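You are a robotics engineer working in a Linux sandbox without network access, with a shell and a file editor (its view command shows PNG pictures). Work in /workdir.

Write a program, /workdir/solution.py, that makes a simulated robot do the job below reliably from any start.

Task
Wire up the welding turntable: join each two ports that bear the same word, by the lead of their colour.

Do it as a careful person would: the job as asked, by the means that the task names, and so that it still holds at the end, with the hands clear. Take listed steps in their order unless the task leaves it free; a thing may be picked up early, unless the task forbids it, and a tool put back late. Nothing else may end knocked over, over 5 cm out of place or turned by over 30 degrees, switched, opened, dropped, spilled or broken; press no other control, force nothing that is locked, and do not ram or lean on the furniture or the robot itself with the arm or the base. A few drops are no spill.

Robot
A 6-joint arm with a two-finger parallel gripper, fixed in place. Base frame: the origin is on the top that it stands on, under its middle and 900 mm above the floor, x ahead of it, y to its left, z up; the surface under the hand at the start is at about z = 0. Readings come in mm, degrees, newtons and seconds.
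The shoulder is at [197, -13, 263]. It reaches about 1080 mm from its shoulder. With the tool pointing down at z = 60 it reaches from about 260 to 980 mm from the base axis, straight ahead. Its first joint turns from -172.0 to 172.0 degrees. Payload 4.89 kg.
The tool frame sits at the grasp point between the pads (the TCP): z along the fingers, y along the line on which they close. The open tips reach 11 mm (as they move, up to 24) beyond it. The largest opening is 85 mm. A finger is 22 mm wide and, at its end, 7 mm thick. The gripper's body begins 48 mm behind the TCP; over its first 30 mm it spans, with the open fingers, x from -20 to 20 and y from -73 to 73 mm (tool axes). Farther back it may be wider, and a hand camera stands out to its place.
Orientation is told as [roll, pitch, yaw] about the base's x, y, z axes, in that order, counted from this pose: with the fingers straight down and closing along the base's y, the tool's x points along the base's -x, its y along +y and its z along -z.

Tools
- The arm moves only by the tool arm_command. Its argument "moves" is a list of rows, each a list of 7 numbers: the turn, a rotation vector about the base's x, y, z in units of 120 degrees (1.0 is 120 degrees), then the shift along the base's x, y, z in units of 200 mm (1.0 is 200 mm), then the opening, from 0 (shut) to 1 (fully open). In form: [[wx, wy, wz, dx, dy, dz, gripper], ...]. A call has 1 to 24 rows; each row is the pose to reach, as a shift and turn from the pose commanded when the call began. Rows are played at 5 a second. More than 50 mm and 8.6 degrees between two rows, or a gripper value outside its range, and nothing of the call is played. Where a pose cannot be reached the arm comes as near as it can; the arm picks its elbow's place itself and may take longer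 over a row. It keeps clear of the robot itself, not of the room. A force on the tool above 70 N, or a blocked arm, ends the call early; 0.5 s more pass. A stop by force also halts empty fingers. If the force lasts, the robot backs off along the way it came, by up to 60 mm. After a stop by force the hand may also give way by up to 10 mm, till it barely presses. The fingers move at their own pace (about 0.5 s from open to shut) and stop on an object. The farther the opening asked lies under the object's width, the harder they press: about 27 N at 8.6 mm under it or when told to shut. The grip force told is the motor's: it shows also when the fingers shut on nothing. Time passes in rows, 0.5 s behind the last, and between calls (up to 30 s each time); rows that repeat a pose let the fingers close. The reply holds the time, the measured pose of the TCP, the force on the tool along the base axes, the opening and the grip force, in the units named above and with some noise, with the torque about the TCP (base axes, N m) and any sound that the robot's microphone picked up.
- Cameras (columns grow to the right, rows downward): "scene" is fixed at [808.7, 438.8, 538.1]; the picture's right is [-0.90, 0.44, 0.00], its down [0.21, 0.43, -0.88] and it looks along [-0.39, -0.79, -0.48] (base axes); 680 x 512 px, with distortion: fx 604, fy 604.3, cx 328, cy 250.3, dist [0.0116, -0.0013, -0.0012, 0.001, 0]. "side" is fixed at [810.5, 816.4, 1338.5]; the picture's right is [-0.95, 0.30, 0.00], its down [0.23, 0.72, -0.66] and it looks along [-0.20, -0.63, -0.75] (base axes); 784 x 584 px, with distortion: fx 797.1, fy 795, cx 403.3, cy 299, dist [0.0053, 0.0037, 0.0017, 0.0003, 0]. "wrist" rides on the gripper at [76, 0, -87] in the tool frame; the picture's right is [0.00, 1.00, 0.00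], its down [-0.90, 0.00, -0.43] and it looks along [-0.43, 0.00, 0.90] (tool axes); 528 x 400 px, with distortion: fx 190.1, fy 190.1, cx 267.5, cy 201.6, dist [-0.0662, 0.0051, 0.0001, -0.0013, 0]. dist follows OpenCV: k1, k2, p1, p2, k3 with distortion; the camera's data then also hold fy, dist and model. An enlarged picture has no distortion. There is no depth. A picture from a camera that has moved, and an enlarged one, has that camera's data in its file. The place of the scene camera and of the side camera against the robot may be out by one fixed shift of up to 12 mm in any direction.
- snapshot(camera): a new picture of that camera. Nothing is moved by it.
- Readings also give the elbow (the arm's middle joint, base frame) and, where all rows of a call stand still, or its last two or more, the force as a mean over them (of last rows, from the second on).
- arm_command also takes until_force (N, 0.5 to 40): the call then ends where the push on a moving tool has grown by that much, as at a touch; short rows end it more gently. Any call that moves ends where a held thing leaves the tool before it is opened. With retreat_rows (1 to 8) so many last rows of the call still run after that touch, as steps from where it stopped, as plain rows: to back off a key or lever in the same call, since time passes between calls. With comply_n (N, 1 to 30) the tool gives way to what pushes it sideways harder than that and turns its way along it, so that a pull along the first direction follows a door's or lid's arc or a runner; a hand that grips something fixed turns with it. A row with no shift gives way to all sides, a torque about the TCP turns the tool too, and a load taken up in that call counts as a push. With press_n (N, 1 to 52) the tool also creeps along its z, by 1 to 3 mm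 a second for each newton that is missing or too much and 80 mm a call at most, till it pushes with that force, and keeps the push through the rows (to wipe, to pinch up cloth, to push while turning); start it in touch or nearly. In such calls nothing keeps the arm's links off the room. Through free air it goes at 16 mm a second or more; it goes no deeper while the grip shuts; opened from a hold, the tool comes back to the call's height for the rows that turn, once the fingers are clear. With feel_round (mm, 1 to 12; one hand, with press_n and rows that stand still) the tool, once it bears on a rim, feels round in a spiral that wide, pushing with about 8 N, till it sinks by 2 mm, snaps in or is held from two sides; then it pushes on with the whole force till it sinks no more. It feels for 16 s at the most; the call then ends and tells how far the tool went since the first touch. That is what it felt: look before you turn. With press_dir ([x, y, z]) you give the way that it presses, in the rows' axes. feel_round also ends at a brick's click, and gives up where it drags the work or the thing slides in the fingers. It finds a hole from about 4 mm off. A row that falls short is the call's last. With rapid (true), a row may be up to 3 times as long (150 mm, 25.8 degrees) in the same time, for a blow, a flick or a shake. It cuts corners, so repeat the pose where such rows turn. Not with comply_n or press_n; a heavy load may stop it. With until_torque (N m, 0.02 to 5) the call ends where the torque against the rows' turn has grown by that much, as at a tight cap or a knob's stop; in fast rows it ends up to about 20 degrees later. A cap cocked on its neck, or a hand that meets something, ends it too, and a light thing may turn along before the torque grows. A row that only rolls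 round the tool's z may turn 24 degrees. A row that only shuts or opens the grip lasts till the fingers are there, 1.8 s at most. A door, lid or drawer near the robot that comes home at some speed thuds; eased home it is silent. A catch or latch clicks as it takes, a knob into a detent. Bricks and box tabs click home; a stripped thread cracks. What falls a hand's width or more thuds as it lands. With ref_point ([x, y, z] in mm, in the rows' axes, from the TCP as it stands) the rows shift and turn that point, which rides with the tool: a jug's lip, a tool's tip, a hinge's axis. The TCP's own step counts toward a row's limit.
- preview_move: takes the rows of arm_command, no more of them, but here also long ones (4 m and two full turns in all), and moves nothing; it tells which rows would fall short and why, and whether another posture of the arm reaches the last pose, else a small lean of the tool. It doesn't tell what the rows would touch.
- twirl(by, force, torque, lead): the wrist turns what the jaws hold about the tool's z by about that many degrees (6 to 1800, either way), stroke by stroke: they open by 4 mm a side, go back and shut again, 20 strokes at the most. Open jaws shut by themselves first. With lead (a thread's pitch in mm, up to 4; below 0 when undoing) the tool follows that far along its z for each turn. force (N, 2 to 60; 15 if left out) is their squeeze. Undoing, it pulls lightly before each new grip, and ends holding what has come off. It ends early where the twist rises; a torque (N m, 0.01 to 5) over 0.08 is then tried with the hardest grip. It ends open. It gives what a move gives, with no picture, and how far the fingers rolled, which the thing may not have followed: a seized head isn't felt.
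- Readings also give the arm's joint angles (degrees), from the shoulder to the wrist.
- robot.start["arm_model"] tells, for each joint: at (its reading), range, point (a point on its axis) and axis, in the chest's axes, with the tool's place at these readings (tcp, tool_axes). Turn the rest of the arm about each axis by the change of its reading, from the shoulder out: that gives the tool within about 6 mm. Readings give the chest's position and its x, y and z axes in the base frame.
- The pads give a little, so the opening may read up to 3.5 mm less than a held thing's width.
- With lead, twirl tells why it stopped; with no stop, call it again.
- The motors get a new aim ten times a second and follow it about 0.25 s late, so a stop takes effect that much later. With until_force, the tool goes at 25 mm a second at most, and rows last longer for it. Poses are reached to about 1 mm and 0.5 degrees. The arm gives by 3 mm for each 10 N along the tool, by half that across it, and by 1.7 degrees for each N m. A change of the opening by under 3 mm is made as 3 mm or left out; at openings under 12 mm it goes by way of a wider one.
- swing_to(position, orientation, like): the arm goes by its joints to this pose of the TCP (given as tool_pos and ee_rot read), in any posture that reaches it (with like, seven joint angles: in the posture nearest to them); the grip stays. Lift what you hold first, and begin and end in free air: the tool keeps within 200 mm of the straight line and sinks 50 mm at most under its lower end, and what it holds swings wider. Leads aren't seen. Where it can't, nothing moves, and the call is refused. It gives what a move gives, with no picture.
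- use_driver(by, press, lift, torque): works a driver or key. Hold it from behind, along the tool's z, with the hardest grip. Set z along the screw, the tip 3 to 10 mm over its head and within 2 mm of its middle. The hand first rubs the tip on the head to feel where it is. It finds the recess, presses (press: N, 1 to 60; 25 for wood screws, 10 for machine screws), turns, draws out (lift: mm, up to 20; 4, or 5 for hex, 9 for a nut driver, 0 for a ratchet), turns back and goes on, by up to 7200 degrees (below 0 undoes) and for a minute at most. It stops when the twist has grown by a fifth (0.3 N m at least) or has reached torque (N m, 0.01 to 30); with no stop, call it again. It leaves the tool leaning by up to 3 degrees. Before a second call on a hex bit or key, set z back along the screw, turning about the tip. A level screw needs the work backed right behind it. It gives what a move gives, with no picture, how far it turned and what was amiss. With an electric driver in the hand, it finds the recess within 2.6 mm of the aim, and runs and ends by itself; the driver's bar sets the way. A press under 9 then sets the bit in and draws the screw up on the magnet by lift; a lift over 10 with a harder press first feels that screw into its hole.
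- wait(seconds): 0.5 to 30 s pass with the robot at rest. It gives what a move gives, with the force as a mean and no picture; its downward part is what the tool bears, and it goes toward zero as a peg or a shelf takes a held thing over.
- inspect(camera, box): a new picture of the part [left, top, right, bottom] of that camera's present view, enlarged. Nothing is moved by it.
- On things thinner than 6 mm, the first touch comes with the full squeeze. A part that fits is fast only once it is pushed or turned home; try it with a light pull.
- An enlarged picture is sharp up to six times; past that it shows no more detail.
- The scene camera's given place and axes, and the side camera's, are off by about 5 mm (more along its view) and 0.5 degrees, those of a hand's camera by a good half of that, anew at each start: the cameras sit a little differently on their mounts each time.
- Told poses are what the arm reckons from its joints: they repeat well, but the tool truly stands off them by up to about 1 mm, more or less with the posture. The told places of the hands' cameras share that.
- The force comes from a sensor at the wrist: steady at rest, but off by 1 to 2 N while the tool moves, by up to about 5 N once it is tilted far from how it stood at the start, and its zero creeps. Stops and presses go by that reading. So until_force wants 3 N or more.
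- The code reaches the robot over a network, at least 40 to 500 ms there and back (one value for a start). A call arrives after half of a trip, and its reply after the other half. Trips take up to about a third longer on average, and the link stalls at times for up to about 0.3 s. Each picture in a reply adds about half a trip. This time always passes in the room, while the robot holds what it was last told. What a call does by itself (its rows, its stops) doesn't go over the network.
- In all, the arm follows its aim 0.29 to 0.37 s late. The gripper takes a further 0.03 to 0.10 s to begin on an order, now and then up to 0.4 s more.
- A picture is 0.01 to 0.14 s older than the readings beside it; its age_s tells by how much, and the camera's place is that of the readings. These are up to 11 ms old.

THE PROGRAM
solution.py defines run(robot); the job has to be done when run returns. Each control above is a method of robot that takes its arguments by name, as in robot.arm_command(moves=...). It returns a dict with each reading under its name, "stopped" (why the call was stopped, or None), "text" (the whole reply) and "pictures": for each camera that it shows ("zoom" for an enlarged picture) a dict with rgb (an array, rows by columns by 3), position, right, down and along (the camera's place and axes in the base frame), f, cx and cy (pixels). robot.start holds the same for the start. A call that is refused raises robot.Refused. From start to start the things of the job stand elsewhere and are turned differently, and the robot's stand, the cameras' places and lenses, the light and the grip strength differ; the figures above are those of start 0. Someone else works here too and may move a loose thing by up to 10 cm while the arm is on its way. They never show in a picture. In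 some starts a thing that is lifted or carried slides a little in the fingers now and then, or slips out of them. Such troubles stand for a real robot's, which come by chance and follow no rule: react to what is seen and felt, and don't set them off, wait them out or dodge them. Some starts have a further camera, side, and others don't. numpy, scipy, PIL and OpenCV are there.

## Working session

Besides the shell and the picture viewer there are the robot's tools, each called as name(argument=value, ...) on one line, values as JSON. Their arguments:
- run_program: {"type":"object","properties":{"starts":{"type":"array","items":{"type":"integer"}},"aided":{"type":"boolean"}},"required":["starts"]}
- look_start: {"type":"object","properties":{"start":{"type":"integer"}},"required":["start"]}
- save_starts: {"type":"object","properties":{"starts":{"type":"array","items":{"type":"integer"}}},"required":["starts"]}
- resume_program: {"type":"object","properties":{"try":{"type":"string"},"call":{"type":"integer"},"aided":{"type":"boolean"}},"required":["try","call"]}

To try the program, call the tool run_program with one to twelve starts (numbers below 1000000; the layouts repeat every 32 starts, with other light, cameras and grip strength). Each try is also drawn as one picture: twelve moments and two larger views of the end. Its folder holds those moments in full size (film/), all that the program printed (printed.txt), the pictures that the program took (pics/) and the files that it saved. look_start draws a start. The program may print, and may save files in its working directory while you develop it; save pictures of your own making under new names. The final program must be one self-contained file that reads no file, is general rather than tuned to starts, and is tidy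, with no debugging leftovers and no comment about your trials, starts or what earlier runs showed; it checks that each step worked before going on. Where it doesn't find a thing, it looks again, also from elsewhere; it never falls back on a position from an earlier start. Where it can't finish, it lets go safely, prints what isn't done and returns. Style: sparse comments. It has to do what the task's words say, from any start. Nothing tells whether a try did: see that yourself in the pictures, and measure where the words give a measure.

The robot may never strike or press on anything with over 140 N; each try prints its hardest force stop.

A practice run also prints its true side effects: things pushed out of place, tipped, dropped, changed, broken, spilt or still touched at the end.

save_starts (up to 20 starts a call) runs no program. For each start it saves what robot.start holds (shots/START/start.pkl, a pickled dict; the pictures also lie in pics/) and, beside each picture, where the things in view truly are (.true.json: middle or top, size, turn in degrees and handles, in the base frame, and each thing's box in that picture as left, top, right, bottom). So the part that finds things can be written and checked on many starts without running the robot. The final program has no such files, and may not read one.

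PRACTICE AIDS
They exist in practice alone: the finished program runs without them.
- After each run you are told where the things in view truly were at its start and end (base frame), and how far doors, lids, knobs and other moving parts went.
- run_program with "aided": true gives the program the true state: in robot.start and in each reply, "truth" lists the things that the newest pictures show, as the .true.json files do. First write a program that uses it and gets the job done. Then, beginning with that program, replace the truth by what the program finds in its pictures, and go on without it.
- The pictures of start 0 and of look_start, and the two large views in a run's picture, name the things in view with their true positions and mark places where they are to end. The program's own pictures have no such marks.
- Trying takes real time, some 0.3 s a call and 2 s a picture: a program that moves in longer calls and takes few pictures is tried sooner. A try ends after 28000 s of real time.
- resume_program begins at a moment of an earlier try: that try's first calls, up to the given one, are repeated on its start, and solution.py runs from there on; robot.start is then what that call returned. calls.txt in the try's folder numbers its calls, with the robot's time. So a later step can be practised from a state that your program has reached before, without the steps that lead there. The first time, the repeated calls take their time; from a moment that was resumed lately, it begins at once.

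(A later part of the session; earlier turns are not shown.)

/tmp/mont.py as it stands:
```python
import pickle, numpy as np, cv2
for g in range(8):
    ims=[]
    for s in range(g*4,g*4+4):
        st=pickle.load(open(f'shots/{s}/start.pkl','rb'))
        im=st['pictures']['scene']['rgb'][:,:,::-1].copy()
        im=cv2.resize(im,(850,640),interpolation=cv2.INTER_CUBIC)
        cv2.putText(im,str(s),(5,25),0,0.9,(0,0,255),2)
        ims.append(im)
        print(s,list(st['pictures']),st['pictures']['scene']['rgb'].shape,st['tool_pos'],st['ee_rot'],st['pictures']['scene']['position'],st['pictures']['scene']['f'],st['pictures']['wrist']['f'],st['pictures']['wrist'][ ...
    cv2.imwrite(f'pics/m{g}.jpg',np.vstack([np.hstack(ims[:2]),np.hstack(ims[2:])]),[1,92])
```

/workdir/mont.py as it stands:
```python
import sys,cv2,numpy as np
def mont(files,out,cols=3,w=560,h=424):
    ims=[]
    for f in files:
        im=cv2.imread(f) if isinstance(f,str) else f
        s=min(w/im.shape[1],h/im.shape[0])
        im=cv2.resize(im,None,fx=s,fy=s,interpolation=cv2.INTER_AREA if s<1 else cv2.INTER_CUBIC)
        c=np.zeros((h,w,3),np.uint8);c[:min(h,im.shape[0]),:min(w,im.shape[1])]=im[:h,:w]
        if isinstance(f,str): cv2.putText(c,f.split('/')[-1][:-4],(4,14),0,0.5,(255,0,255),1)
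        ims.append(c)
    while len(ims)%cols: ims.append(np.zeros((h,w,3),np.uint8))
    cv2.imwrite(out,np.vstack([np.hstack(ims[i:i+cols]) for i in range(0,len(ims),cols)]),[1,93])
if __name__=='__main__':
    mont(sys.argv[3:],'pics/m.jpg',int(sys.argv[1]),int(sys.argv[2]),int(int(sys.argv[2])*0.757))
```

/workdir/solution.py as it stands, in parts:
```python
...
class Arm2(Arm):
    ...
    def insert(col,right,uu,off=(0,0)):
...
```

```bash
cd /workdir; head -22 runs/006_start0/printed.txt | cut -c1-130; python3 mont.py 4 450 $(ls runs/006_start0/pics/*.png | grep -v /000)
```

```text
red u,v 445 175 az rel u 0.0 90
[ 302.6 -315.7   25.2] err [-0.3  0.8  0.3] F [-0.1  0.2  0.3] 14.8 27.1 None ['mean force: [-0.04, 0.13, 0.41]']
[ 239.7 -583.6   80.8] err [-0.2  0.2 -0.3] F [ 0.4  0.4 -0.2] 14.8 27.0 None 
[ 239.7 -583.6   25.8] err [-0.4  0.1 -0.5] F [ 0.  -0.4  0.3] 14.8 27.0 None 
red u,v 169 100 az rel u 62.0 90
[ 246.9 -588.2   27.5] err [-0.4  0.3 -0. ] F [-0.4  0.3  1. ] 14.8 26.8 None ['mean force: [-0.36, -0.18, 0.97]']
[ 194.8 -586.    90.1] err [ 0.1 -0.4 -0.1] F [0.3 0.3 0. ] 14.8 26.9 None 
[ 164.3 -584.4   60. ] err [-0.4  0.2  0.1] F [ 0.4 -0.1  0.2] 14.8 26.8 None 
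[ 155.3 -584.4   60. ] err [ 1.7 -1.1  0.3] F [ 5.4 -3.5 -0.7] 14.8 27.0 None ['mean force: [6.16, 1.11, -0.65]']
[ 153.8 -584.4   60. ] err [ 1.7 -1.3  0.3] F [ 6.5 -3.  -1.2] 14.8 27.4 None ['mean force: [7.17, 2.87, -1.19]']
[ 147.8 -584.4   60. ] err [ 3.2 -1.5  0.3] F [ 8.6 -3.2 -0.5] 14.8 27.4 None ['mean force: [9.84, 5.64, -0.76]', 'heard: snap']
[ 145.8 -584.4   60. ] err [ 3.9 -1.1  0.4] F [ 9.7 -4.5 -2.4] 14.8 27.1 None ['mean force: [10.3, 3.89, -2.26]']
[ 143.8 -584.4   60. ] err [ 5.8 -1.2  0.5] F [17.1 -3.8 -2.4] 14.8 27.1 None ['mean force: [14.61, 9.04, -2.56]']
[ 141.8 -584.4   60. ] err [ 7.6 -1.1  0.7] F [24.  -4.8 -3.5] 14.8 27.0 None ['mean force: [20.3, 13.37, -3.41]']
[ 147.8 -584.4   60. ] err [ 1.9 -1.2  0.3] F [ 4.7 -4.7 -1.9] 14.8 26.9 None 
red u,v -116 173 az rel u 177.0 90
[ 302.2 -840.7   27.5] err [-0.7  0.  -0.4] F [-0.2  0.4 -0.2] 14.8 27.4 None ['mean force: [-0.42, 0.09, -0.25]']
[ 194.8 -746.6   90.1] err [ 0.1  0.5 -0.1] F [-0.3  0.1  0.2] 14.8 26.7 None 
[ 164.3 -746.6   60. ] err [-0.1  0.1 -0.1] F [0.2 0.5 0.5] 14.8 26.8 None 
[ 155.3 -746.6   60. ] err [ 1.5  0.4 -0.1] F [5.6 0.5 0.5] 14.8 26.7 None ['mean force: [3.51, 4.15, 0.54]']
[ 153.8 -746.6   60. ] err [ 2.3  0.4 -0. ] F [8.  0.4 0.3] 14.8 26.7 None ['mean force: [5.45, 5.79, 0.18]']
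[ 147.8 -746.6   60. ] err [5.6 0.6 0.4] F [15.5  0.4  0. ] 14.8 27.1 None ['mean force: [10.86, 10.82, 0.19]']
```

View /workdir/pics/m.jpg

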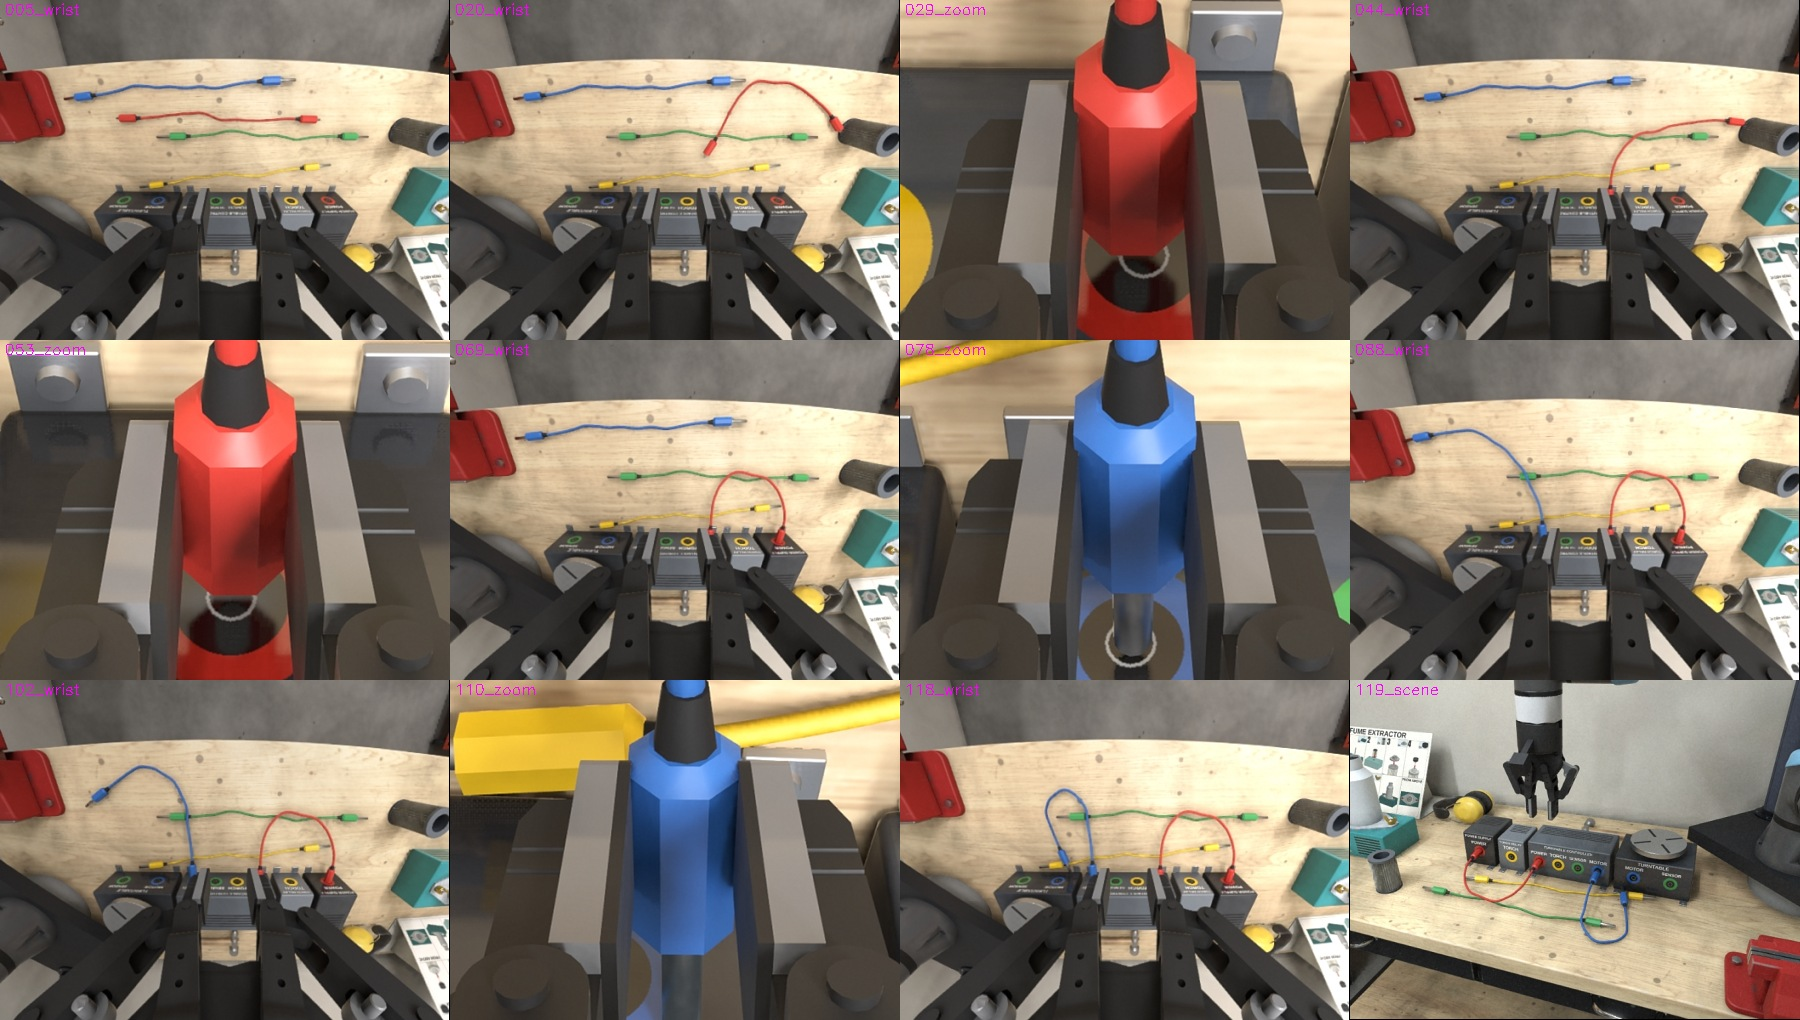

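```bash
cd /workdir; mkdir -p src; cat > src/a_vision.py <<'E'
"""Wires up the welding turntable: each lead joins the two ports of its colour.

Work is done in the bench frame (mm): x out of the port panel, y along it, z up.
A plug's frame sits on the front face of its body, with x along the pin.
"""
from dataclasses import dataclass
from itertools import product

import cv2
import numpy as np
from numpy.linalg import inv, norm
from scipy.ndimage import map_coordinates
from scipy.optimize import least_squares
from scipy.spatial.transform import Rotation

COLOURS = ("red", "yellow", "green", "blue")
WOOD = np.array([203.0, 182.0, 148.0])
PIN = {"red": 9.5, "yellow": 29.5, "green": 29.5, "blue": 29.5}
FLAT = 7.4
BODY = 30.0
NECK = 33.5
TAIL = 42.5
CORD = 310.0
PORT_HEIGHT = 40.0
RING = 15.25
X, Y, Z = np.eye(3)


# Geometry

def turn(axis, degrees):
    return Rotation.from_euler(axis, degrees, degrees=True).as_matrix()


def pose(position=(0, 0, 0), axes=np.eye(3)):
    matrix = np.eye(4)
    matrix[:3, :3], matrix[:3, 3] = axes, position
    return matrix


def nudge(six):
    return pose(six[:3], Rotation.from_rotvec(six[3:], degrees=True).as_matrix())


def shifted(matrix, offset):
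    return pose(offset) @ matrix


def apply(matrix, points):
    return np.asarray(points, float) @ matrix[:3, :3].T + matrix[:3, 3]


def heading(matrix):
    return np.degrees(np.arctan2(matrix[1, 0], matrix[0, 0]))


def wrap(degrees):
    return (degrees + 180) % 360 - 180


def unit(vectors):
    return vectors / (norm(vectors, axis=-1, keepdims=True) + 1e-9)


def lattice(*axes):
    return np.array(list(product(*axes)), float)


def disc(radius):
    size = 2 * int(round(radius)) + 1
    return cv2.getStructuringElement(cv2.MORPH_ELLIPSE, (size, size))


# Pictures

class View:
    """A picture with its camera's place and lens."""

    def __init__(self, picture, frame=np.eye(4), mount=np.eye(4), wood=WOOD):
        self.rgb = np.asarray(picture["rgb"], np.float32)[..., :3]
        axes = np.array([picture["right"], picture["down"], picture["along"]], float).T
        self.told = pose(picture["position"], Rotation.from_matrix(axes).as_matrix())
        self.focal = np.array([picture["f"], picture.get("fy", picture["f"])], float)
        self.centre = np.array([picture["cx"], picture["cy"]], float)
        self.dist = np.array(picture.get("dist", np.zeros(5)), float)
        self.wood = wood
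        self.place(frame, mount)

    def place(self, frame, mount):
        self.pose = inv(frame) @ self.told @ mount
        self.eye = self.pose[:3, 3]

    def project(self, points):
        local = (np.asarray(points, float) - self.eye) @ self.pose[:3, :3]
        depth = np.maximum(local[..., 2], 1.0)
        x, y = local[..., 0] / depth, local[..., 1] / depth
        k1, k2, p1, p2, k3 = self.dist
        r2 = np.minimum(x * x + y * y, 9.0)
        gain = 1 + r2 * (k1 + r2 * (k2 + r2 * k3))
        return self.centre + self.focal * np.stack([
            x * gain + 2 * p1 * x * y + p2 * (r2 + 2 * x * x),
            y * gain + p1 * (r2 + 2 * y * y) + 2 * p2 * x * y], -1)

    def on_plane(self, pixels, axis, level):
        seen = (np.asarray(pixels, float).reshape(-1, 1, 2) - self.centre) / self.focal
        flat = cv2.undistortPointsIter(seen, np.eye(3), self.dist, None, None, (3, 40, 1e-9))
        rays = np.c_[flat[:, 0], np.ones(len(flat))] @ self.pose[:3, :3].T
        return self.eye + rays * ((level - self.eye[axis]) / rays[:, axis])[:, None]

    def inside(self, pixels):
        return ((pixels >= 1) & (pixels <= np.array(self.rgb.shape[1::-1]) - 2)).all(-1)

    def sample(self, pixels):
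        return cv2.remap(self.rgb, pixels.astype(np.float32), None, cv2.INTER_LINEAR,
                         borderMode=cv2.BORDER_REPLICATE)


def chroma(rgb, wood):
    """Red and blue against green, both zero on the bench top."""
    level = np.log(rgb * (WOOD / wood) * (wood[1] / WOOD[1]) + 8) - np.log(WOOD + 8)
    return level[..., 0] - level[..., 1], level[..., 2] - level[..., 1]


def tint(rgb, wood, colour):
    """About 1 on the colour, about 0 or less on anything else."""
    red, blue = chroma(rgb, wood)
    if colour == "red":
        return red / 0.75
    if colour == "yellow":
        return (-blue - np.abs(red - 0.07)) / 0.82
    if colour == "green":
        return np.minimum(-red / 0.62, (-red - blue) / 0.82)
    return np.minimum((-red - 0.12) / 0.42, (blue - 0.22) / 0.42)


def find_rings(view, level=0.5):
    """Coloured rings with a hole in the middle: colour, inner and outer outline."""
    found = []
    for colour in COLOURS:
        mask = (tint(cv2.GaussianBlur(view.rgb, (0, 0), 0.6), view.wood, colour) > level)
        outlines, tree = cv2.findContours(mask.astype(np.uint8), cv2.RETR_CCOMP,
                                          cv2.CHAIN_APPROX_NONE)
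        for index, inner in enumerate(outlines):
            parent = tree[0, index, 3]
            if parent < 0 or len(inner) < 14:
                continue
            outer = outlines[parent]
            hole, ring = cv2.fitEllipse(inner), cv2.fitEllipse(outer)
            area = cv2.contourArea(outer)
            if (norm(np.subtract(hole[0], ring[0])) < 1 + 0.05 * max(ring[1])
                    and 0.2 < cv2.contourArea(inner) / area < 0.75
                    and abs(np.pi / 4 * np.prod(ring[1]) / area - 1) < 0.08):
                found.append((colour, inner[:, 0].astype(float), outer[:, 0].astype(float)))
    return found


def circle_centre(points):
    fit = np.linalg.lstsq(np.c_[2 * points, np.ones(len(points))], (points ** 2).sum(1), rcond=None)
    return fit[0][:2]


def panel_frame(view):
    """A first bench frame, in the middle of the row of rings, or None."""
    for level in (0.5, 0.4, 0.6, 0.3):
        spots = []
        for _, _, outer in find_rings(view, level):
            spot = view.on_plane(outer.mean(0), 2, PORT_HEIGHT)[0]
            radius = np.ptp(outer[:, 1]) / 2 * norm(spot - view.eye) / view.focal[1]
            if (spot - view.eye) @ view.pose[:3, 2] > 0 and 0.3 < radius / RING < 1.6:
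                spots.append(spot)
        spots, row = np.array(spots), []
        for a, b in product(spots, spots):
            if 100 < norm(a - b) < 600:
                near = norm(np.cross(spots - a, unit(b - a)), axis=1) < 12
                near &= norm(spots - (a + b) / 2, axis=1) < 450
                if near.sum() > len(row):
                    row = spots[near]
        if len(row) >= 6:
            along = np.linalg.svd(row - row.mean(0))[2][0]
            out = np.cross(along, Z)
            out *= np.sign(out @ (view.eye - row[0]))
            middle = (row[(row @ along).argmin()] + row[(row @ along).argmax()]) / 2
            return pose(middle * (1, 1, 0), np.array([out, np.cross(Z, out), Z]).T)
    return None


def fit_ports(views, frame):
    """Fits the ports and the hand camera's mounting to the rings in several views.

    Returns the bench frame, the mounting and, per colour, its ports from left to right.
    """
    rings = [(view, ring) for view in views for ring in find_rings(view)]
    mount, groups = np.eye(4), []
    for _ in range(2):
        for view in views:
            view.place(frame, mount)
        groups = []
        for view, (colour, *outlines) in rings:
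            centre = np.mean([circle_centre(view.on_plane(o, 0, 0)[:, 1:]) for o in outlines], 0)
            pixel = view.project([0, *centre])
            spot = view.on_plane(pixel, 2, PORT_HEIGHT)[0]
            if abs(spot[0]) > 60 or abs(spot[1]) > 450:
                continue
            group = next((g for g in groups if g[0] == colour and abs(g[1] - spot[1]) < 35), None)
            if group is None:
                group = (colour, spot[1], [])
                groups.append(group)
            group[2].append((view, pixel))
        groups = sorted((g for g in groups if len(g[2]) >= 2), key=lambda g: g[1])
        if any(sum(g[0] == colour for g in groups) != 2 for colour in COLOURS):
            return None

        def unpack(x):
            ports = np.c_[np.zeros(len(groups)), x[9:].reshape(-1, 2)]
            return frame @ nudge([x[6], 0, 0, 0, 0, x[7]]), nudge(x[:6]), ports

        def misses(x):
            new_frame, new_mount, ports = unpack(x)
            for view in views:
                view.place(new_frame, new_mount)
            pixels = [view.project(port) - pixel
                      for port, group in zip(ports, groups) for view, pixel in group[2]]
            return np.concatenate([*pixels, x[:3] / 12, x[3:6], 2 * (ports[:, 2] - x[8])])

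        guess = np.r_[np.zeros(8), PORT_HEIGHT, np.ravel([(g[1], PORT_HEIGHT) for g in groups])]
        fit = least_squares(misses, guess, loss="soft_l1", f_scale=0.4)
        frame, mount, ports = unpack(fit.x)
    if np.median(np.abs(fit.fun)) > 0.6:
        return None
    return frame, mount, {c: [p for p, g in zip(ports, groups) if g[0] == c] for c in COLOURS}


# The plug's pose from its edges

def plug_edges():
    """Points on the body's edges: place, direction, the two faces' normals, collar flag."""
    def spoke(degrees):
        return np.array([0, np.cos(np.radians(degrees)), np.sin(np.radians(degrees))])

    rows = []

    def edge(a, b, one, other):
        count = max(2, int(norm(b - a) / 1.3))
        for share in (np.arange(count) + 1) / (count + 1):
            rows.append((a + share * (b - a), unit(b - a), one, other, 0 * X))

    for angle in range(0, 360, 45):
        side, beside = spoke(angle), spoke(angle + 45)
        cone, next_cone = (unit((NECK - BODY) * s - 2.8 * X) for s in (side, beside))
        front, rim, neck = ([r * spoke(angle + k) - back * X for k in (-22.5, 22.5)]
                            for back, r in ((0, 8.0), (BODY, 8.0), (NECK, 5.0)))
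        edge(*front, side, X)
        edge(*rim, side, cone)
        edge(*neck, cone, -X)
        edge(front[1], rim[1], side, beside)
        edge(rim[1], neck[1], cone, next_cone)
    for angle in range(0, 360, 15):
        rows.append((4.1 * spoke(angle) - NECK * X, spoke(angle + 90), spoke(angle), -X, X))
    points, along, one, other, collar = np.array(rows).transpose(1, 0, 2)
    return points, along, one, other, collar[:, 0] > 0


PLUG_EDGES = plug_edges()


def edge_matches(view, colour, plug, reach, tool=None):
    """Looks across the visible edges of the model for those of the picture."""
    points, along, one, other, collar = PLUG_EDGES
    sight = unit(apply(inv(plug), view.eye) - points)
    facing = np.stack([(sight * one).sum(1), (sight * other).sum(1)])
    outline = (facing.max(0) > 0.1) & (facing.min(0) <= 0) & ~collar
    outline |= collar & (facing[0] > 0.3) & (facing[1] > 0.2)
    crease = (facing.min(0) > 0.06) & ~collar & (reach < 2)
    path = points[:, None] + np.arange(2, 30)[:, None] * sight[:, None]
    ahead, aside = path[..., 0], norm(path[..., 1:], axis=-1)
    hidden = ((ahead < -NECK) & (aside < 4.6) & ~collar[:, None]).any(1)
    hidden |= ((ahead > 0) & (ahead < PIN[colour]) & (aside < 3.8)).any(1)
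    if tool is not None:
        local = apply(inv(tool) @ plug, points)
        hidden |= (np.abs(local[:, 1]) > 6.6) & (np.abs(local[:, 0]) < 12.5) & (local[:, 2] < 27)
    keep = (outline | crease) & ~hidden
    points, along, outline, collar = points[keep], along[keep], outline[keep], collar[keep]

    pixels = view.project(apply(plug, points))
    normals = unit(view.project(apply(plug, points + along)) - pixels)[:, ::-1] * (1, -1)
    outward = np.where(collar[:, None], view.project(apply(plug, -NECK * X)) - pixels,
                       pixels - view.project(apply(plug, -BODY / 2 * X)))
    normals *= np.where((normals * outward).sum(1) < 0, -1, 1)[:, None]
    scale = view.focal[0] / (apply(plug, -BODY / 2 * X) - view.eye).dot(view.pose[:3, 2])
    span, band = max(3, int(reach * scale)), max(3, int(0.6 * scale))
    steps = np.arange(-span - band - 1, span + band + 2)
    smooth = sum(view.sample(pixels[:, None] + steps[:, None] * normals[:, None]
                             + k * (normals[:, None, ::-1] * (1, -1))) for k in (-2, -1, 0, 1, 2)) / 5
    own = np.clip(tint(smooth, view.wood, colour), 0, 0.8) / 0.8
    middle = np.arange(band + 1, len(steps) - band - 1)
    before = np.mean([own[:, middle - k] for k in range(2, band + 2)], 0)
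    after = np.mean([own[:, middle + k] for k in range(2, band + 2)], 0)
    slope = norm(smooth[:, middle + 1] - smooth[:, middle - 1], axis=-1)
    gate = np.where(outline[:, None], np.clip(before - after, 0, 1) ** 2, np.minimum(before, after))
    strength = np.sqrt(slope) * gate * (1 - 0.3 * (steps[middle] / span) ** 2)
    best = np.clip(strength.argmax(1), 1, len(middle) - 2)
    rows = np.arange(len(best))
    low, peak, high = (slope[rows, best + k] for k in (-1, 0, 1))
    fine = np.clip((high - low) / (2 * np.maximum(2 * peak - low - high, 1e-3)), -1, 1)
    weights = np.clip(strength[rows, best] / 2.5 - np.where(outline, 0.15, 0.8), 0, 1)
    targets = pixels + (steps[middle][best] + fine)[:, None] * normals
    return points, normals / scale, targets, weights * view.inside(pixels), outline


def fit_plug(views, colour, guess, slack, tool=None, reaches=(4, 2.5, 1.5, 0.8, 0.5)):
    """Returns the plug's pose and the least share of its outline that a view bears out.

    slack holds the expected errors of the guess along and about its own axes.
    """
    change = np.zeros(6)
    for reach in reaches:
        matches = [edge_matches(view, colour, guess @ nudge(change), reach, tool) for view in views]

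        def gaps(x):
            plug = guess @ nudge(x)
            return [((view.project(apply(plug, m[0])) - m[2]) * m[1]).sum(1)
                    for view, m in zip(views, matches)]

        weights = np.concatenate([m[3] for m in matches])
        for _ in range(4):
            now = np.concatenate(gaps(change))
            slopes = np.array([(np.concatenate(gaps(change + step)) - now) / 0.01
                               for step in 0.01 * np.eye(6)]).T
            trust = weights / (1 + (now / (0.25 * reach)) ** 2) / (0.3 + 0.2 * reach) ** 2
            prior = 1 / np.square(slack)
            change -= np.linalg.solve(slopes.T @ (trust[:, None] * slopes) + np.diag(prior),
                                      slopes.T @ (trust * now) + prior * change)
    shares = [((np.abs(gap) < 0.45) & (m[3] > 0.2))[m[4]].sum() / max(m[4].sum(), 1)
              for gap, m in zip(gaps(change), matches)]
    return guess @ nudge(change), min(shares)

E
cat > /tmp/t1.py <<'E'
import sys,json,time,pickle;sys.path.insert(0,'.')
exec(open('src/a_vision.py').read())
from mont import mont
for s in range(32):
    st=pickle.load(open(f'shots/{s}/start.pkl','rb'))
    o=[]
    for cam in('scene','side'):
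        F=panel_frame(View(st['pictures'][cam]));o.append(None if F is None else (F[:2,3].round().tolist(),round(heading(F),1)))
    if s<4 or None in o or norm(np.subtract(o[0][0],o[1][0]))>25:print(s,o)
L=pickle.load(open('runs/004_start0/log.pkl','rb'))
views=[View(r['pictures']['wrist']) for cam,box,r,p,e in L[4:] if box is None]
st=pickle.load(open(f'shots/0/start.pkl','rb'))
t=time.time();F,M,P=fit_ports(views,panel_frame(View(st['pictures']['scene'])));print(time.time()-t)
print(F.round(3),M.round(4),P)
def load(f):
    d=json.load(open(f+'.json'));d['rgb']=cv2.imread(f+'.png')[:,:,::-1];return View(d,F,M)
def overlay(v,col,plug,tool=None):
    im=v.rgb[:,:,::-1].astype(np.uint8).copy();im=cv2.resize(im,None,fx=2,fy=2)
    p,n,t,w,o=edge_matches(v,col,plug,.5,tool)
    for q,ww,oo in zip(v.project(apply(plug,p)),w,o): cv2.circle(im,tuple(((q*2+.5)*8).round().astype(int).tolist()),12,(255,255,255) if ww>.2 else (255,0,255),-1,cv2.LINE_AA,3)
    c=(v.project(apply(plug,-18*X))*2).astype(int);c=np.clip(c,[220,280],[im.shape[1]-220,im.shape[0]-280]);return im[c[1]-280:c[1]+280,c[0]-220:c[0]+220]
def show(T): return T[:3,3].round(2),Rotation.from_matrix(T[:3,:3]).as_euler('xyz',degrees=True).round(1)
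NOM=pose([76,0,-86.6],np.array([[0,1,0],[-.9033,0,-.429],[-.429,0,.9033]]).T)
ims=[]
for f,col in [('runs/005_start0/pics/015_zoom','blue'),('runs/005_start0/pics/017_zoom','blue'),('runs/005_start0/pics/020_zoom','blue'),('runs/005_start0/pics/026_zoom','blue'),('runs/005_start0/pics/050_zoom','blue'),('runs/006_start0/pics/029_zoom','red'),('runs/006_start0/pics/053_zoom','red'),('runs/006_start0/pics/110_zoom','blue')]:
    v=load(f);tool=inv(F)@v.told@inv(NOM)
    R=turn('y',20)@np.diag([-1,1,-1.]);R=turn('y',-20)@np.diag([-1,1,-1.])
    G=pose([-14,0,.8+3.76-7.4]-R[:,2]*24,R)
    g=tool@inv(G);t=time.time()
    T,q=fit_plug([v],col,g,[4,1,3,3,6,2],tool if '015' not in f else None)
    print(f[-8:],show(inv(g)@T),show(T),round(q,2),round(time.time()-t,2))
    ims.append(overlay(v,col,T,tool))
mont(ims,'pics/m.jpg',4,440,560)
E
python3 /tmp/t1.py
```

```text
0 [([448.0, -284.0], np.float64(45.4)), None]
1 [([409.0, -293.0], np.float64(44.8)), ([447.0, -268.0], np.float64(45.1))]
2 [([457.0, -277.0], np.float64(44.8)), ([450.0, -285.0], np.float64(45.2))]
3 [([461.0, -274.0], np.float64(44.7)), None]
4 [([414.0, -314.0], np.float64(46.0)), ([461.0, -280.0], np.float64(45.6))]
6 [None, None]
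7 [([487.0, -299.0], np.float64(46.2)), None]
8 [([478.0, 128.0], np.float64(90.5)), None]
10 [([456.0, -278.0], np.float64(45.0)), ([500.0, -328.0], np.float64(45.0))]
13 [([450.0, -285.0], np.float64(44.2)), ([429.0, -241.0], np.float64(45.6))]
16 [([453.0, 132.0], np.float64(89.8)), None]
18 [([441.0, 75.0], np.float64(91.7)), None]
21 [([494.0, 88.0], np.float64(89.5)), ([460.0, 110.0], np.float64(90.1))]
24 [([437.0, -296.0], np.float64(45.1)), ([458.0, -265.0], np.float64(44.9))]
25 [([543.0, 121.0], np.float64(90.0)), ([500.0, 116.0], np.float64(90.7))]
26 [([415.0, -306.0], np.float64(46.4)), ([440.0, -265.0], np.float64(45.0))]
27 [([447.0, -301.0], np.float64(45.6)), ([456.0, -272.0], np.float64(45.2))]
28 [([452.0, -282.0], np.float64(42.7)), ([412.0, -262.0], np.float64(45.2))]Traceback (most recent call last):
  File "/tmp/t1.py", line 13, in <module>
    t=time.time();F,M,P=fit_ports(views,panel_frame(View(st['pictures']['scene'])));print(time.time()-t)
                  ^^^^^
TypeError: cannot unpack non-iterable NoneType object
```

View /workdir/pics/m.jpg

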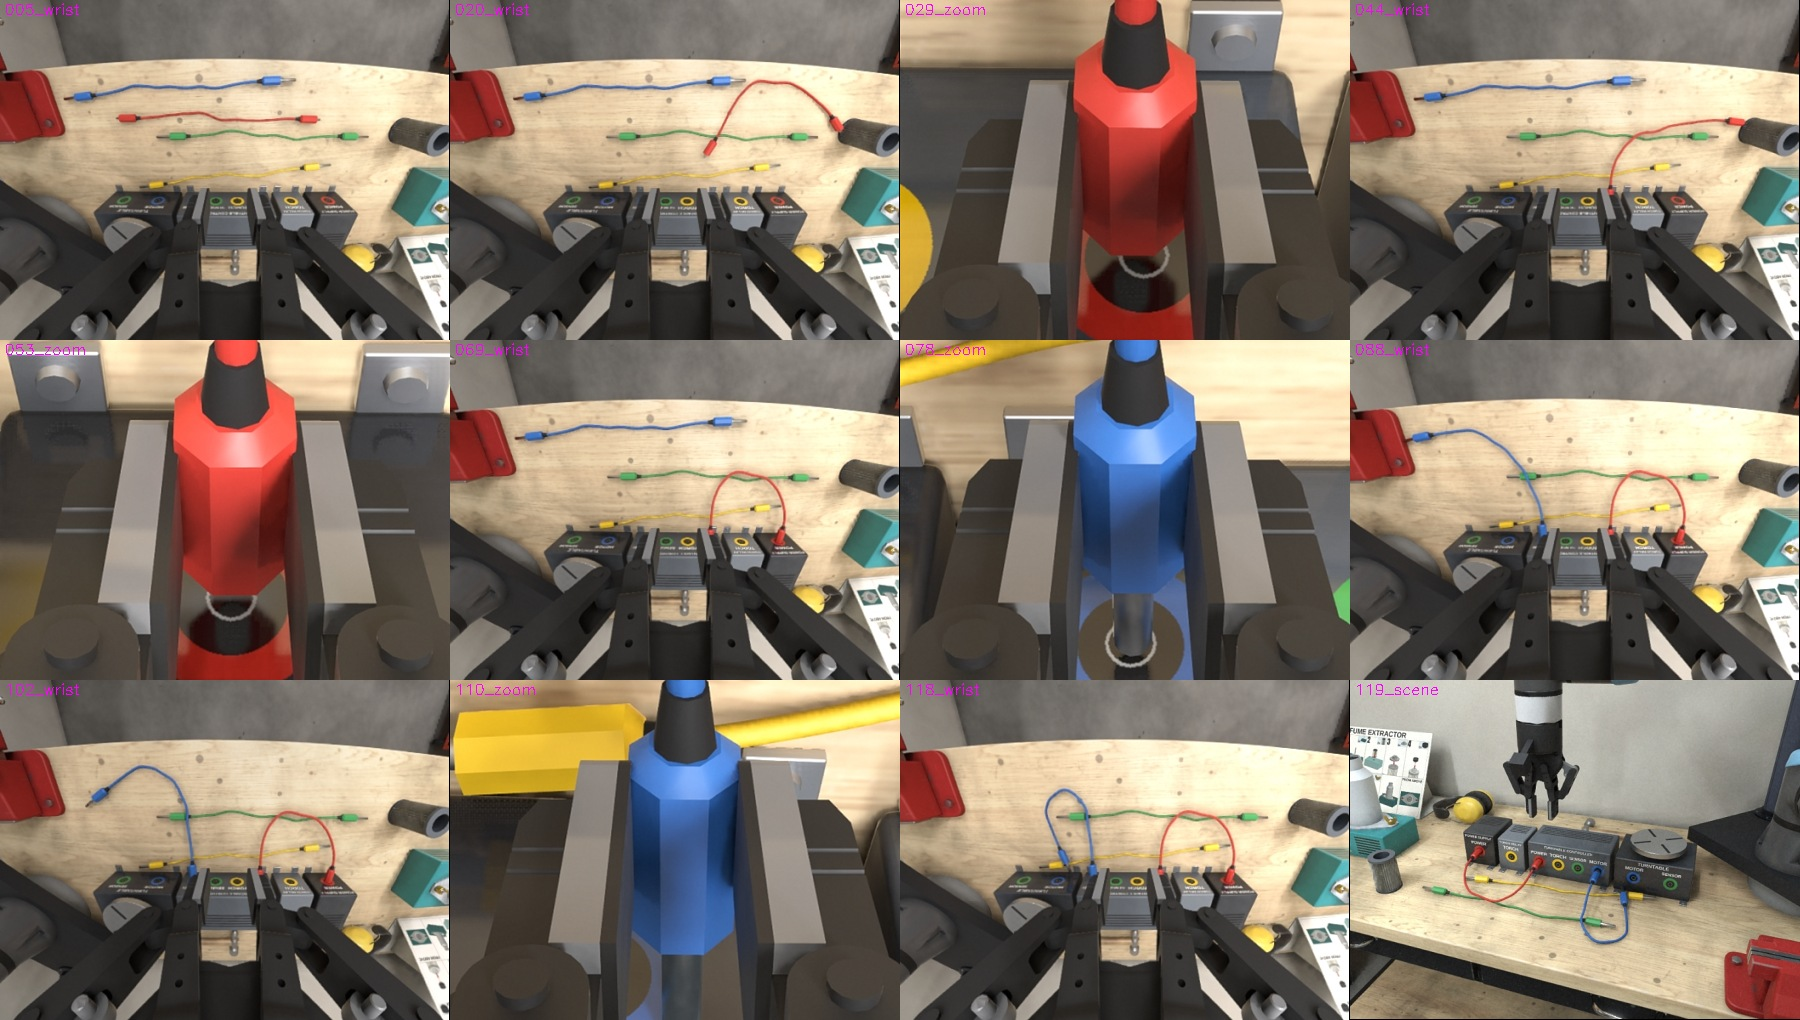

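```bash
cd /workdir; python3 - <<'E'
s=open('src/a_vision.py').read()
s=s.replace("mount=np.eye(4), wood=WOOD):","mount=np.eye(4), wood=None):")
s=s.replace("""        self.wood = wood
        self.place(frame, mount)
""","""        self.place(frame, mount)
        self.wood = self.bench_colour() if wood is None else wood

    def bench_colour(self):
        \"\"\"The colour of the brighter part of what lies level with the robot's foot.\"\"\"
        ground = lattice(range(-900, 901, 15), range(-900, 901, 15), [0])
        local = apply(inv(self.pose), ground)
        pixels = self.project(ground)
        keep = self.inside(pixels) & (local[:, 2] > 0.6 * norm(local, axis=1))
        if keep.sum() < 20:
            return WOOD
        rgb = self.sample(pixels[keep][None])[0]
        warm = rgb[(rgb[:, 0] > rgb[:, 2] * 1.1) & (rgb[:, 1] > 90) & (rgb[:, 0] < 250)]
        if len(warm) < 10:
            return WOOD
        return np.median(warm[warm[:, 1] >= np.median(warm[:, 1])], 0)
""")
open('src/a_vision.py','w').write(s)
E
cat > /tmp/t2.py <<'E'
import sys,json,time,pickle;sys.path.insert(0,'.')
exec(open('src/a_vision.py').read())
for s in range(32):
    st=pickle.load(open(f'shots/{s}/start.pkl','rb'))
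    print(s,[(View(st['pictures'][c]).wood.astype(int).tolist(),len(find_rings(View(st['pictures'][c])))) for c in ('scene','side','wrist')])
L=pickle.load(open('runs/004_start0/log.pkl','rb'))
views=[View(r['pictures']['wrist']) for cam,box,r,p,e in L[4:] if box is None]
for v in views: print(v.wood,[r[0] for r in find_rings(v)])
E
python3 /tmp/t2.py
```

```text
0 [([216, 198, 162], 7), ([208, 189, 155], 0), ([209, 196, 171], 0)]
1 [([203, 194, 164], 6), ([197, 178, 147], 7), ([231, 204, 165], 0)]
2 [([206, 192, 162], 8), ([216, 200, 169], 4), ([222, 200, 174], 0)]
3 [([202, 178, 153], 7), ([170, 152, 123], 4), ([227, 203, 163], 0)]
4 [([191, 172, 147], 8), ([173, 157, 131], 8), ([224, 221, 196], 2)]
5 [([212, 208, 179], 8), ([207, 195, 166], 8), ([225, 208, 174], 0)]
6 [([199, 163, 128], 4), ([169, 158, 142], 4), ([225, 212, 178], 0)]
7 [([218, 196, 164], 7), ([178, 168, 145], 0), ([231, 208, 176], 0)]
8 [([168, 157, 143], 8), ([180, 166, 141], 1), ([198, 179, 155], 0)]
9 [([218, 192, 162], 8), ([196, 176, 150], 7), ([243, 225, 194], 4)]
10 [([196, 180, 149], 8), ([197, 186, 156], 5), ([216, 215, 177], 0)]
11 [([216, 198, 162], 8), ([206, 190, 156], 6), ([237, 222, 187], 1)]
12 [([199, 182, 158], 5), ([189, 172, 144], 6), ([239, 229, 194], 1)]
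13 [([217, 197, 162], 8), ([208, 188, 156], 6), ([237, 209, 170], 0)]
14 [([213, 192, 159], 8), ([220, 199, 167], 8), ([241, 224, 198], 0)]
15 [([162, 152, 133], 6), ([174, 163, 138], 3), ([211, 193, 153], 0)]
16 [([188, 184, 165], 4), ([187, 179, 158], 1), ([206, 186, 147], 0)]
17 [([198, 193, 162], 8), ([197, 179, 149], 7), ([217, 201, 170], 0)]
18 [([171, 157, 128], 8), ([166, 156, 135], 1), ([202, 180, 140], 1)]
19 [([175, 160, 135], 8), ([187, 172, 144], 8), ([210, 190, 163], 0)]
20 [([163, 150, 124], 6), ([168, 153, 129], 5), ([210, 194, 175], 0)]
21 [([170, 156, 139], 8), ([164, 159, 144], 3), ([225, 207, 168], 1)]
22 [([147, 130, 110], 8), ([183, 170, 141], 7), ([205, 199, 170], 0)]
23 [([234, 216, 185], 7), ([208, 199, 179], 4), ([237, 218, 178], 2)]
24 [([190, 177, 149], 8), ([161, 152, 136], 5), ([206, 191, 162], 0)]
25 [([183, 174, 150], 7), ([189, 173, 149], 3), ([135, 125, 110], 0)]
26 [([190, 172, 144], 8), ([211, 203, 171], 4), ([220, 184, 144], 0)]
27 [([182, 159, 134], 8), ([205, 189, 156], 6), ([208, 193, 157], 0)]
28 [([206, 200, 176], 6), ([203, 187, 153], 6), ([245, 243, 210], 2)]
29 [([204, 188, 158], 8), ([181, 165, 150], 4), ([235, 223, 184], 2)]
30 [([188, 158, 140], 6), ([184, 170, 154], 4), ([202, 184, 156], 2)]
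31 [([201, 181, 155], 8), ([172, 153, 131], 6), ([199, 187, 166], 2)]
[194.46484 186.      173.33447] ['red', 'red', 'yellow', 'yellow', 'green', 'green', 'blue']
[175.99805 168.75781 157.8711 ] ['red', 'red', 'yellow', 'yellow', 'green', 'green', 'blue']
[185.09766 176.21875 163.5    ] ['red', 'red', 'yellow', 'yellow', 'green']
[180.90625 172.      159.75   ] ['yellow', 'green', 'blue']
[220.5625  196.43945 160.46875] ['red', 'yellow', 'green']
[217.23047 200.89062 175.6875 ] ['yellow', 'green']
```

```bash
cd /workdir; python3 - <<'E'
s=open('src/a_vision.py').read()
a=s.index("    def bench_colour");b=s.index("    def place(")
s=s[:a]+'''    def bench_colour(self):
        """The colour of the bright, warm part of what lies level with the robot's foot."""
        ground = lattice(range(-750, 751, 12), range(-750, 751, 12), [0])
        local = apply(inv(self.pose), ground)
        pixels = self.project(ground)
        keep = self.inside(pixels) & (local[:, 2] > 0.6 * norm(local, axis=1))
        rgb = self.sample(np.r_[pixels[keep], [self.centre]][None])[0]
        red, blue = chroma(rgb, WOOD)
        keep = (np.abs(red) < 0.25) & (np.abs(blue) < 0.4) & (rgb[:, 1] > 110) & (rgb[:, 0] < 252)
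        if keep.sum() < 20:
            return WOOD
        low, high = np.percentile(blue[keep], (10, 40))
        return np.median(rgb[keep & (blue >= low) & (blue <= high)], 0)

'''+s[b:]
s=s.replace("return np.minimum((-red - 0.12) / 0.42, (blue - 0.22) / 0.42)","return np.minimum((blue - red - 0.4) / 0.7, blue / 0.4)")
a=s.index("def find_rings");b=s.index("def circle_centre")
s=s[:a]+'''def find_rings(view):
    """Coloured rings with a hole in the middle: colour, inner and outer outline."""
    found = []
    smooth = cv2.GaussianBlur(view.rgb, (0, 0), 0.6)
    for colour, level in product(COLOURS, (0.5, 0.4, 0.62, 0.3, 0.75)):
        mask = (tint(smooth, view.wood, colour) > level).astype(np.uint8)
        outlines, tree = cv2.findContours(mask, cv2.RETR_CCOMP, cv2.CHAIN_APPROX_NONE)
        for index, inner in enumerate(outlines):
            parent = tree[0, index, 3]
            if parent < 0 or len(inner) < 12:
                continue
            outer = outlines[parent]
            hole, ring = cv2.fitEllipse(inner), cv2.fitEllipse(outer)
            area = cv2.contourArea(outer)
            if (norm(np.subtract(hole[0], ring[0])) < 1 + 0.05 * max(ring[1])
                    and 0.2 < cv2.contourArea(inner) / area < 0.75
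                    and abs(np.pi / 4 * np.prod(ring[1]) / area - 1) < 0.08
                    and all(norm(f[2].mean(0) - ring[0]) > 5 for f in found)):
                found.append((colour, inner[:, 0].astype(float), outer[:, 0].astype(float)))
    return found


'''+s[b:]
a=s.index("def panel_frame");b=s.index("def fit_ports")
s=s[:a]+'''def panel_frame(view):
    """A first bench frame, in the middle of the row of rings, or None."""
    spots = []
    for _, _, outer in find_rings(view):
        spot = view.on_plane(outer.mean(0), 2, PORT_HEIGHT)[0]
        radius = np.ptp(outer, axis=0).max() / 2 * ((spot - view.eye) @ view.pose[:3, 2])
        if 0.5 < radius / view.focal[0] / RING < 1.6:
            spots.append(spot)
    spots, row = np.array(spots), []
    for a, b in product(spots, spots):
        if 100 < norm(a - b) < 600:
            near = norm(np.cross(spots - a, unit(b - a)), axis=1) < 12
            near &= norm(spots - (a + b) / 2, axis=1) < 450
            if near.sum() > len(row):
                row = spots[near]
    if len(row) < 5:
        return None
    along = np.linalg.svd(row - row.mean(0))[2][0]
    out = np.cross(along, Z)
    out *= np.sign(out @ (view.eye - row[0]))
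    middle = (row[(row @ along).argmin()] + row[(row @ along).argmax()]) / 2
    return pose(middle * (1, 1, 0), np.array([out, np.cross(Z, out), Z]).T)


'''+s[b:]
open('src/a_vision.py','w').write(s)
E
python3 /tmp/t2.py | awk 'NR<8||NR>32||!/8\), /'; python3 /tmp/t1.py | tail -16
```

```text
0 [([202, 185, 151], 8), ([186, 169, 136], 5), ([207, 183, 149], 0)]
1 [([220, 196, 153], 8), ([177, 160, 131], 8), ([224, 197, 157], 0)]
2 [([198, 184, 155], 8), ([197, 182, 153], 8), ([215, 190, 158], 0)]
3 [([216, 184, 147], 8), ([169, 146, 112], 8), ([212, 189, 149], 0)]
4 [([177, 159, 136], 8), ([162, 146, 121], 8), ([218, 213, 187], 3)]
5 [([202, 197, 170], 8), ([171, 166, 152], 8), ([203, 186, 156], 0)]
6 [([217, 168, 124], 8), ([166, 146, 116], 8), ([207, 188, 154], 0)]
[189.41016 178.      161.0625 ] ['red', 'red', 'yellow', 'yellow', 'green', 'green', 'blue', 'blue']
[173.62793 166.45361 155.99219] ['red', 'red', 'yellow', 'yellow', 'green', 'green', 'blue', 'blue']
[181.94238 172.65625 157.92969] ['red', 'red', 'yellow', 'yellow', 'green', 'blue']
[169.10059 157.75781 141.27588] ['yellow', 'green', 'green', 'blue', 'blue']
[206.76562 181.65723 147.18848] ['red', 'yellow', 'green', 'green', 'blue']
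[219.98242 195.6289  161.81934] ['red', 'yellow', 'green', 'blue', 'blue']
1.158693790435791
[[   0.706   -0.708    0.     456.515]
 [   0.708    0.706    0.    -275.643]
 [   0.       0.       1.       0.   ]
 [   0.       0.       0.       1.   ]] [[ 1.      0.003   0.0029 -0.7543]
 [-0.003   1.      0.003  -0.0796]
 [-0.0029 -0.003   1.      1.7281]
 [ 0.      0.      0.      1.    ]] {'red': [array([   0.        , -228.28054514,   39.69817999]), array([  0.        , -68.36523148,  39.71347294])], 'yellow': [array([   0.        , -141.50182407,   39.71461788]), array([  0.        , -20.49981094,  39.73500033])], 'green': [array([ 0.        , 27.50328183, 39.73811097]), array([  0.        , 237.70413022,  39.77480647])], 'blue': [array([ 0.        , 75.52382812, 39.76258393]), array([  0.        , 157.21802455,  39.69512966])]}
015_zoom (array([-0.23,  0.67,  0.21]), array([0.2, 0.5, 0.4])) (array([240.66, -93.05,   7.35]), array([  0.2,   0.5, -86.8])) 1.0 0.02
017_zoom (array([-0.32,  0.66,  0.17]), array([0. , 0.6, 0.3])) (array([240.59, -92.91,   7.43]), array([ -0.1,   0.6, -86.9])) 1.0 0.02
020_zoom (array([-0.12,  0.66,  0.08]), array([0. , 0.4, 0.3])) (array([240.68, -93.  ,  56.79]), array([ -0.1,   0.5, -86.9])) 0.94 0.02
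026_zoom (array([-0.13,  0.71,  0.07]), array([0.1, 0.3, 0.5])) (array([36.97, 74.58, 39.91]), array([ 2.000e-01,  1.000e-01, -1.795e+02])) 0.87 0.02
050_zoom (array([-0.47,  0.58,  0.05]), array([0. , 0.7, 0. ])) (array([ 3.56, 75.07, 40.31]), array([   0. ,    0.9, -179.9])) 0.64 0.01
029_zoom (array([-0.22,  0.55, -0.13]), array([ 0.4,  0.3, -0.1])) (array([ 13.78, -67.3 ,  40.49]), array([1.000e-01, 3.000e-01, 1.799e+02])) 0.83 0.01
053_zoom (array([-0.51,  0.62, -0.01]), array([-0.6,  0.4,  0.2])) (array([  14.41, -229.22,   40.05]), array([  -0.9,    0.2, -180. ])) 0.91 0.02
110_zoom (array([5.14, 0.57, 0.66]), array([ 0.6, -9.1, -0. ])) (array([ 30.22, 143.81,  45.29]), array([  -0.2,   -8. , -177.8])) 0.95 0.02
```

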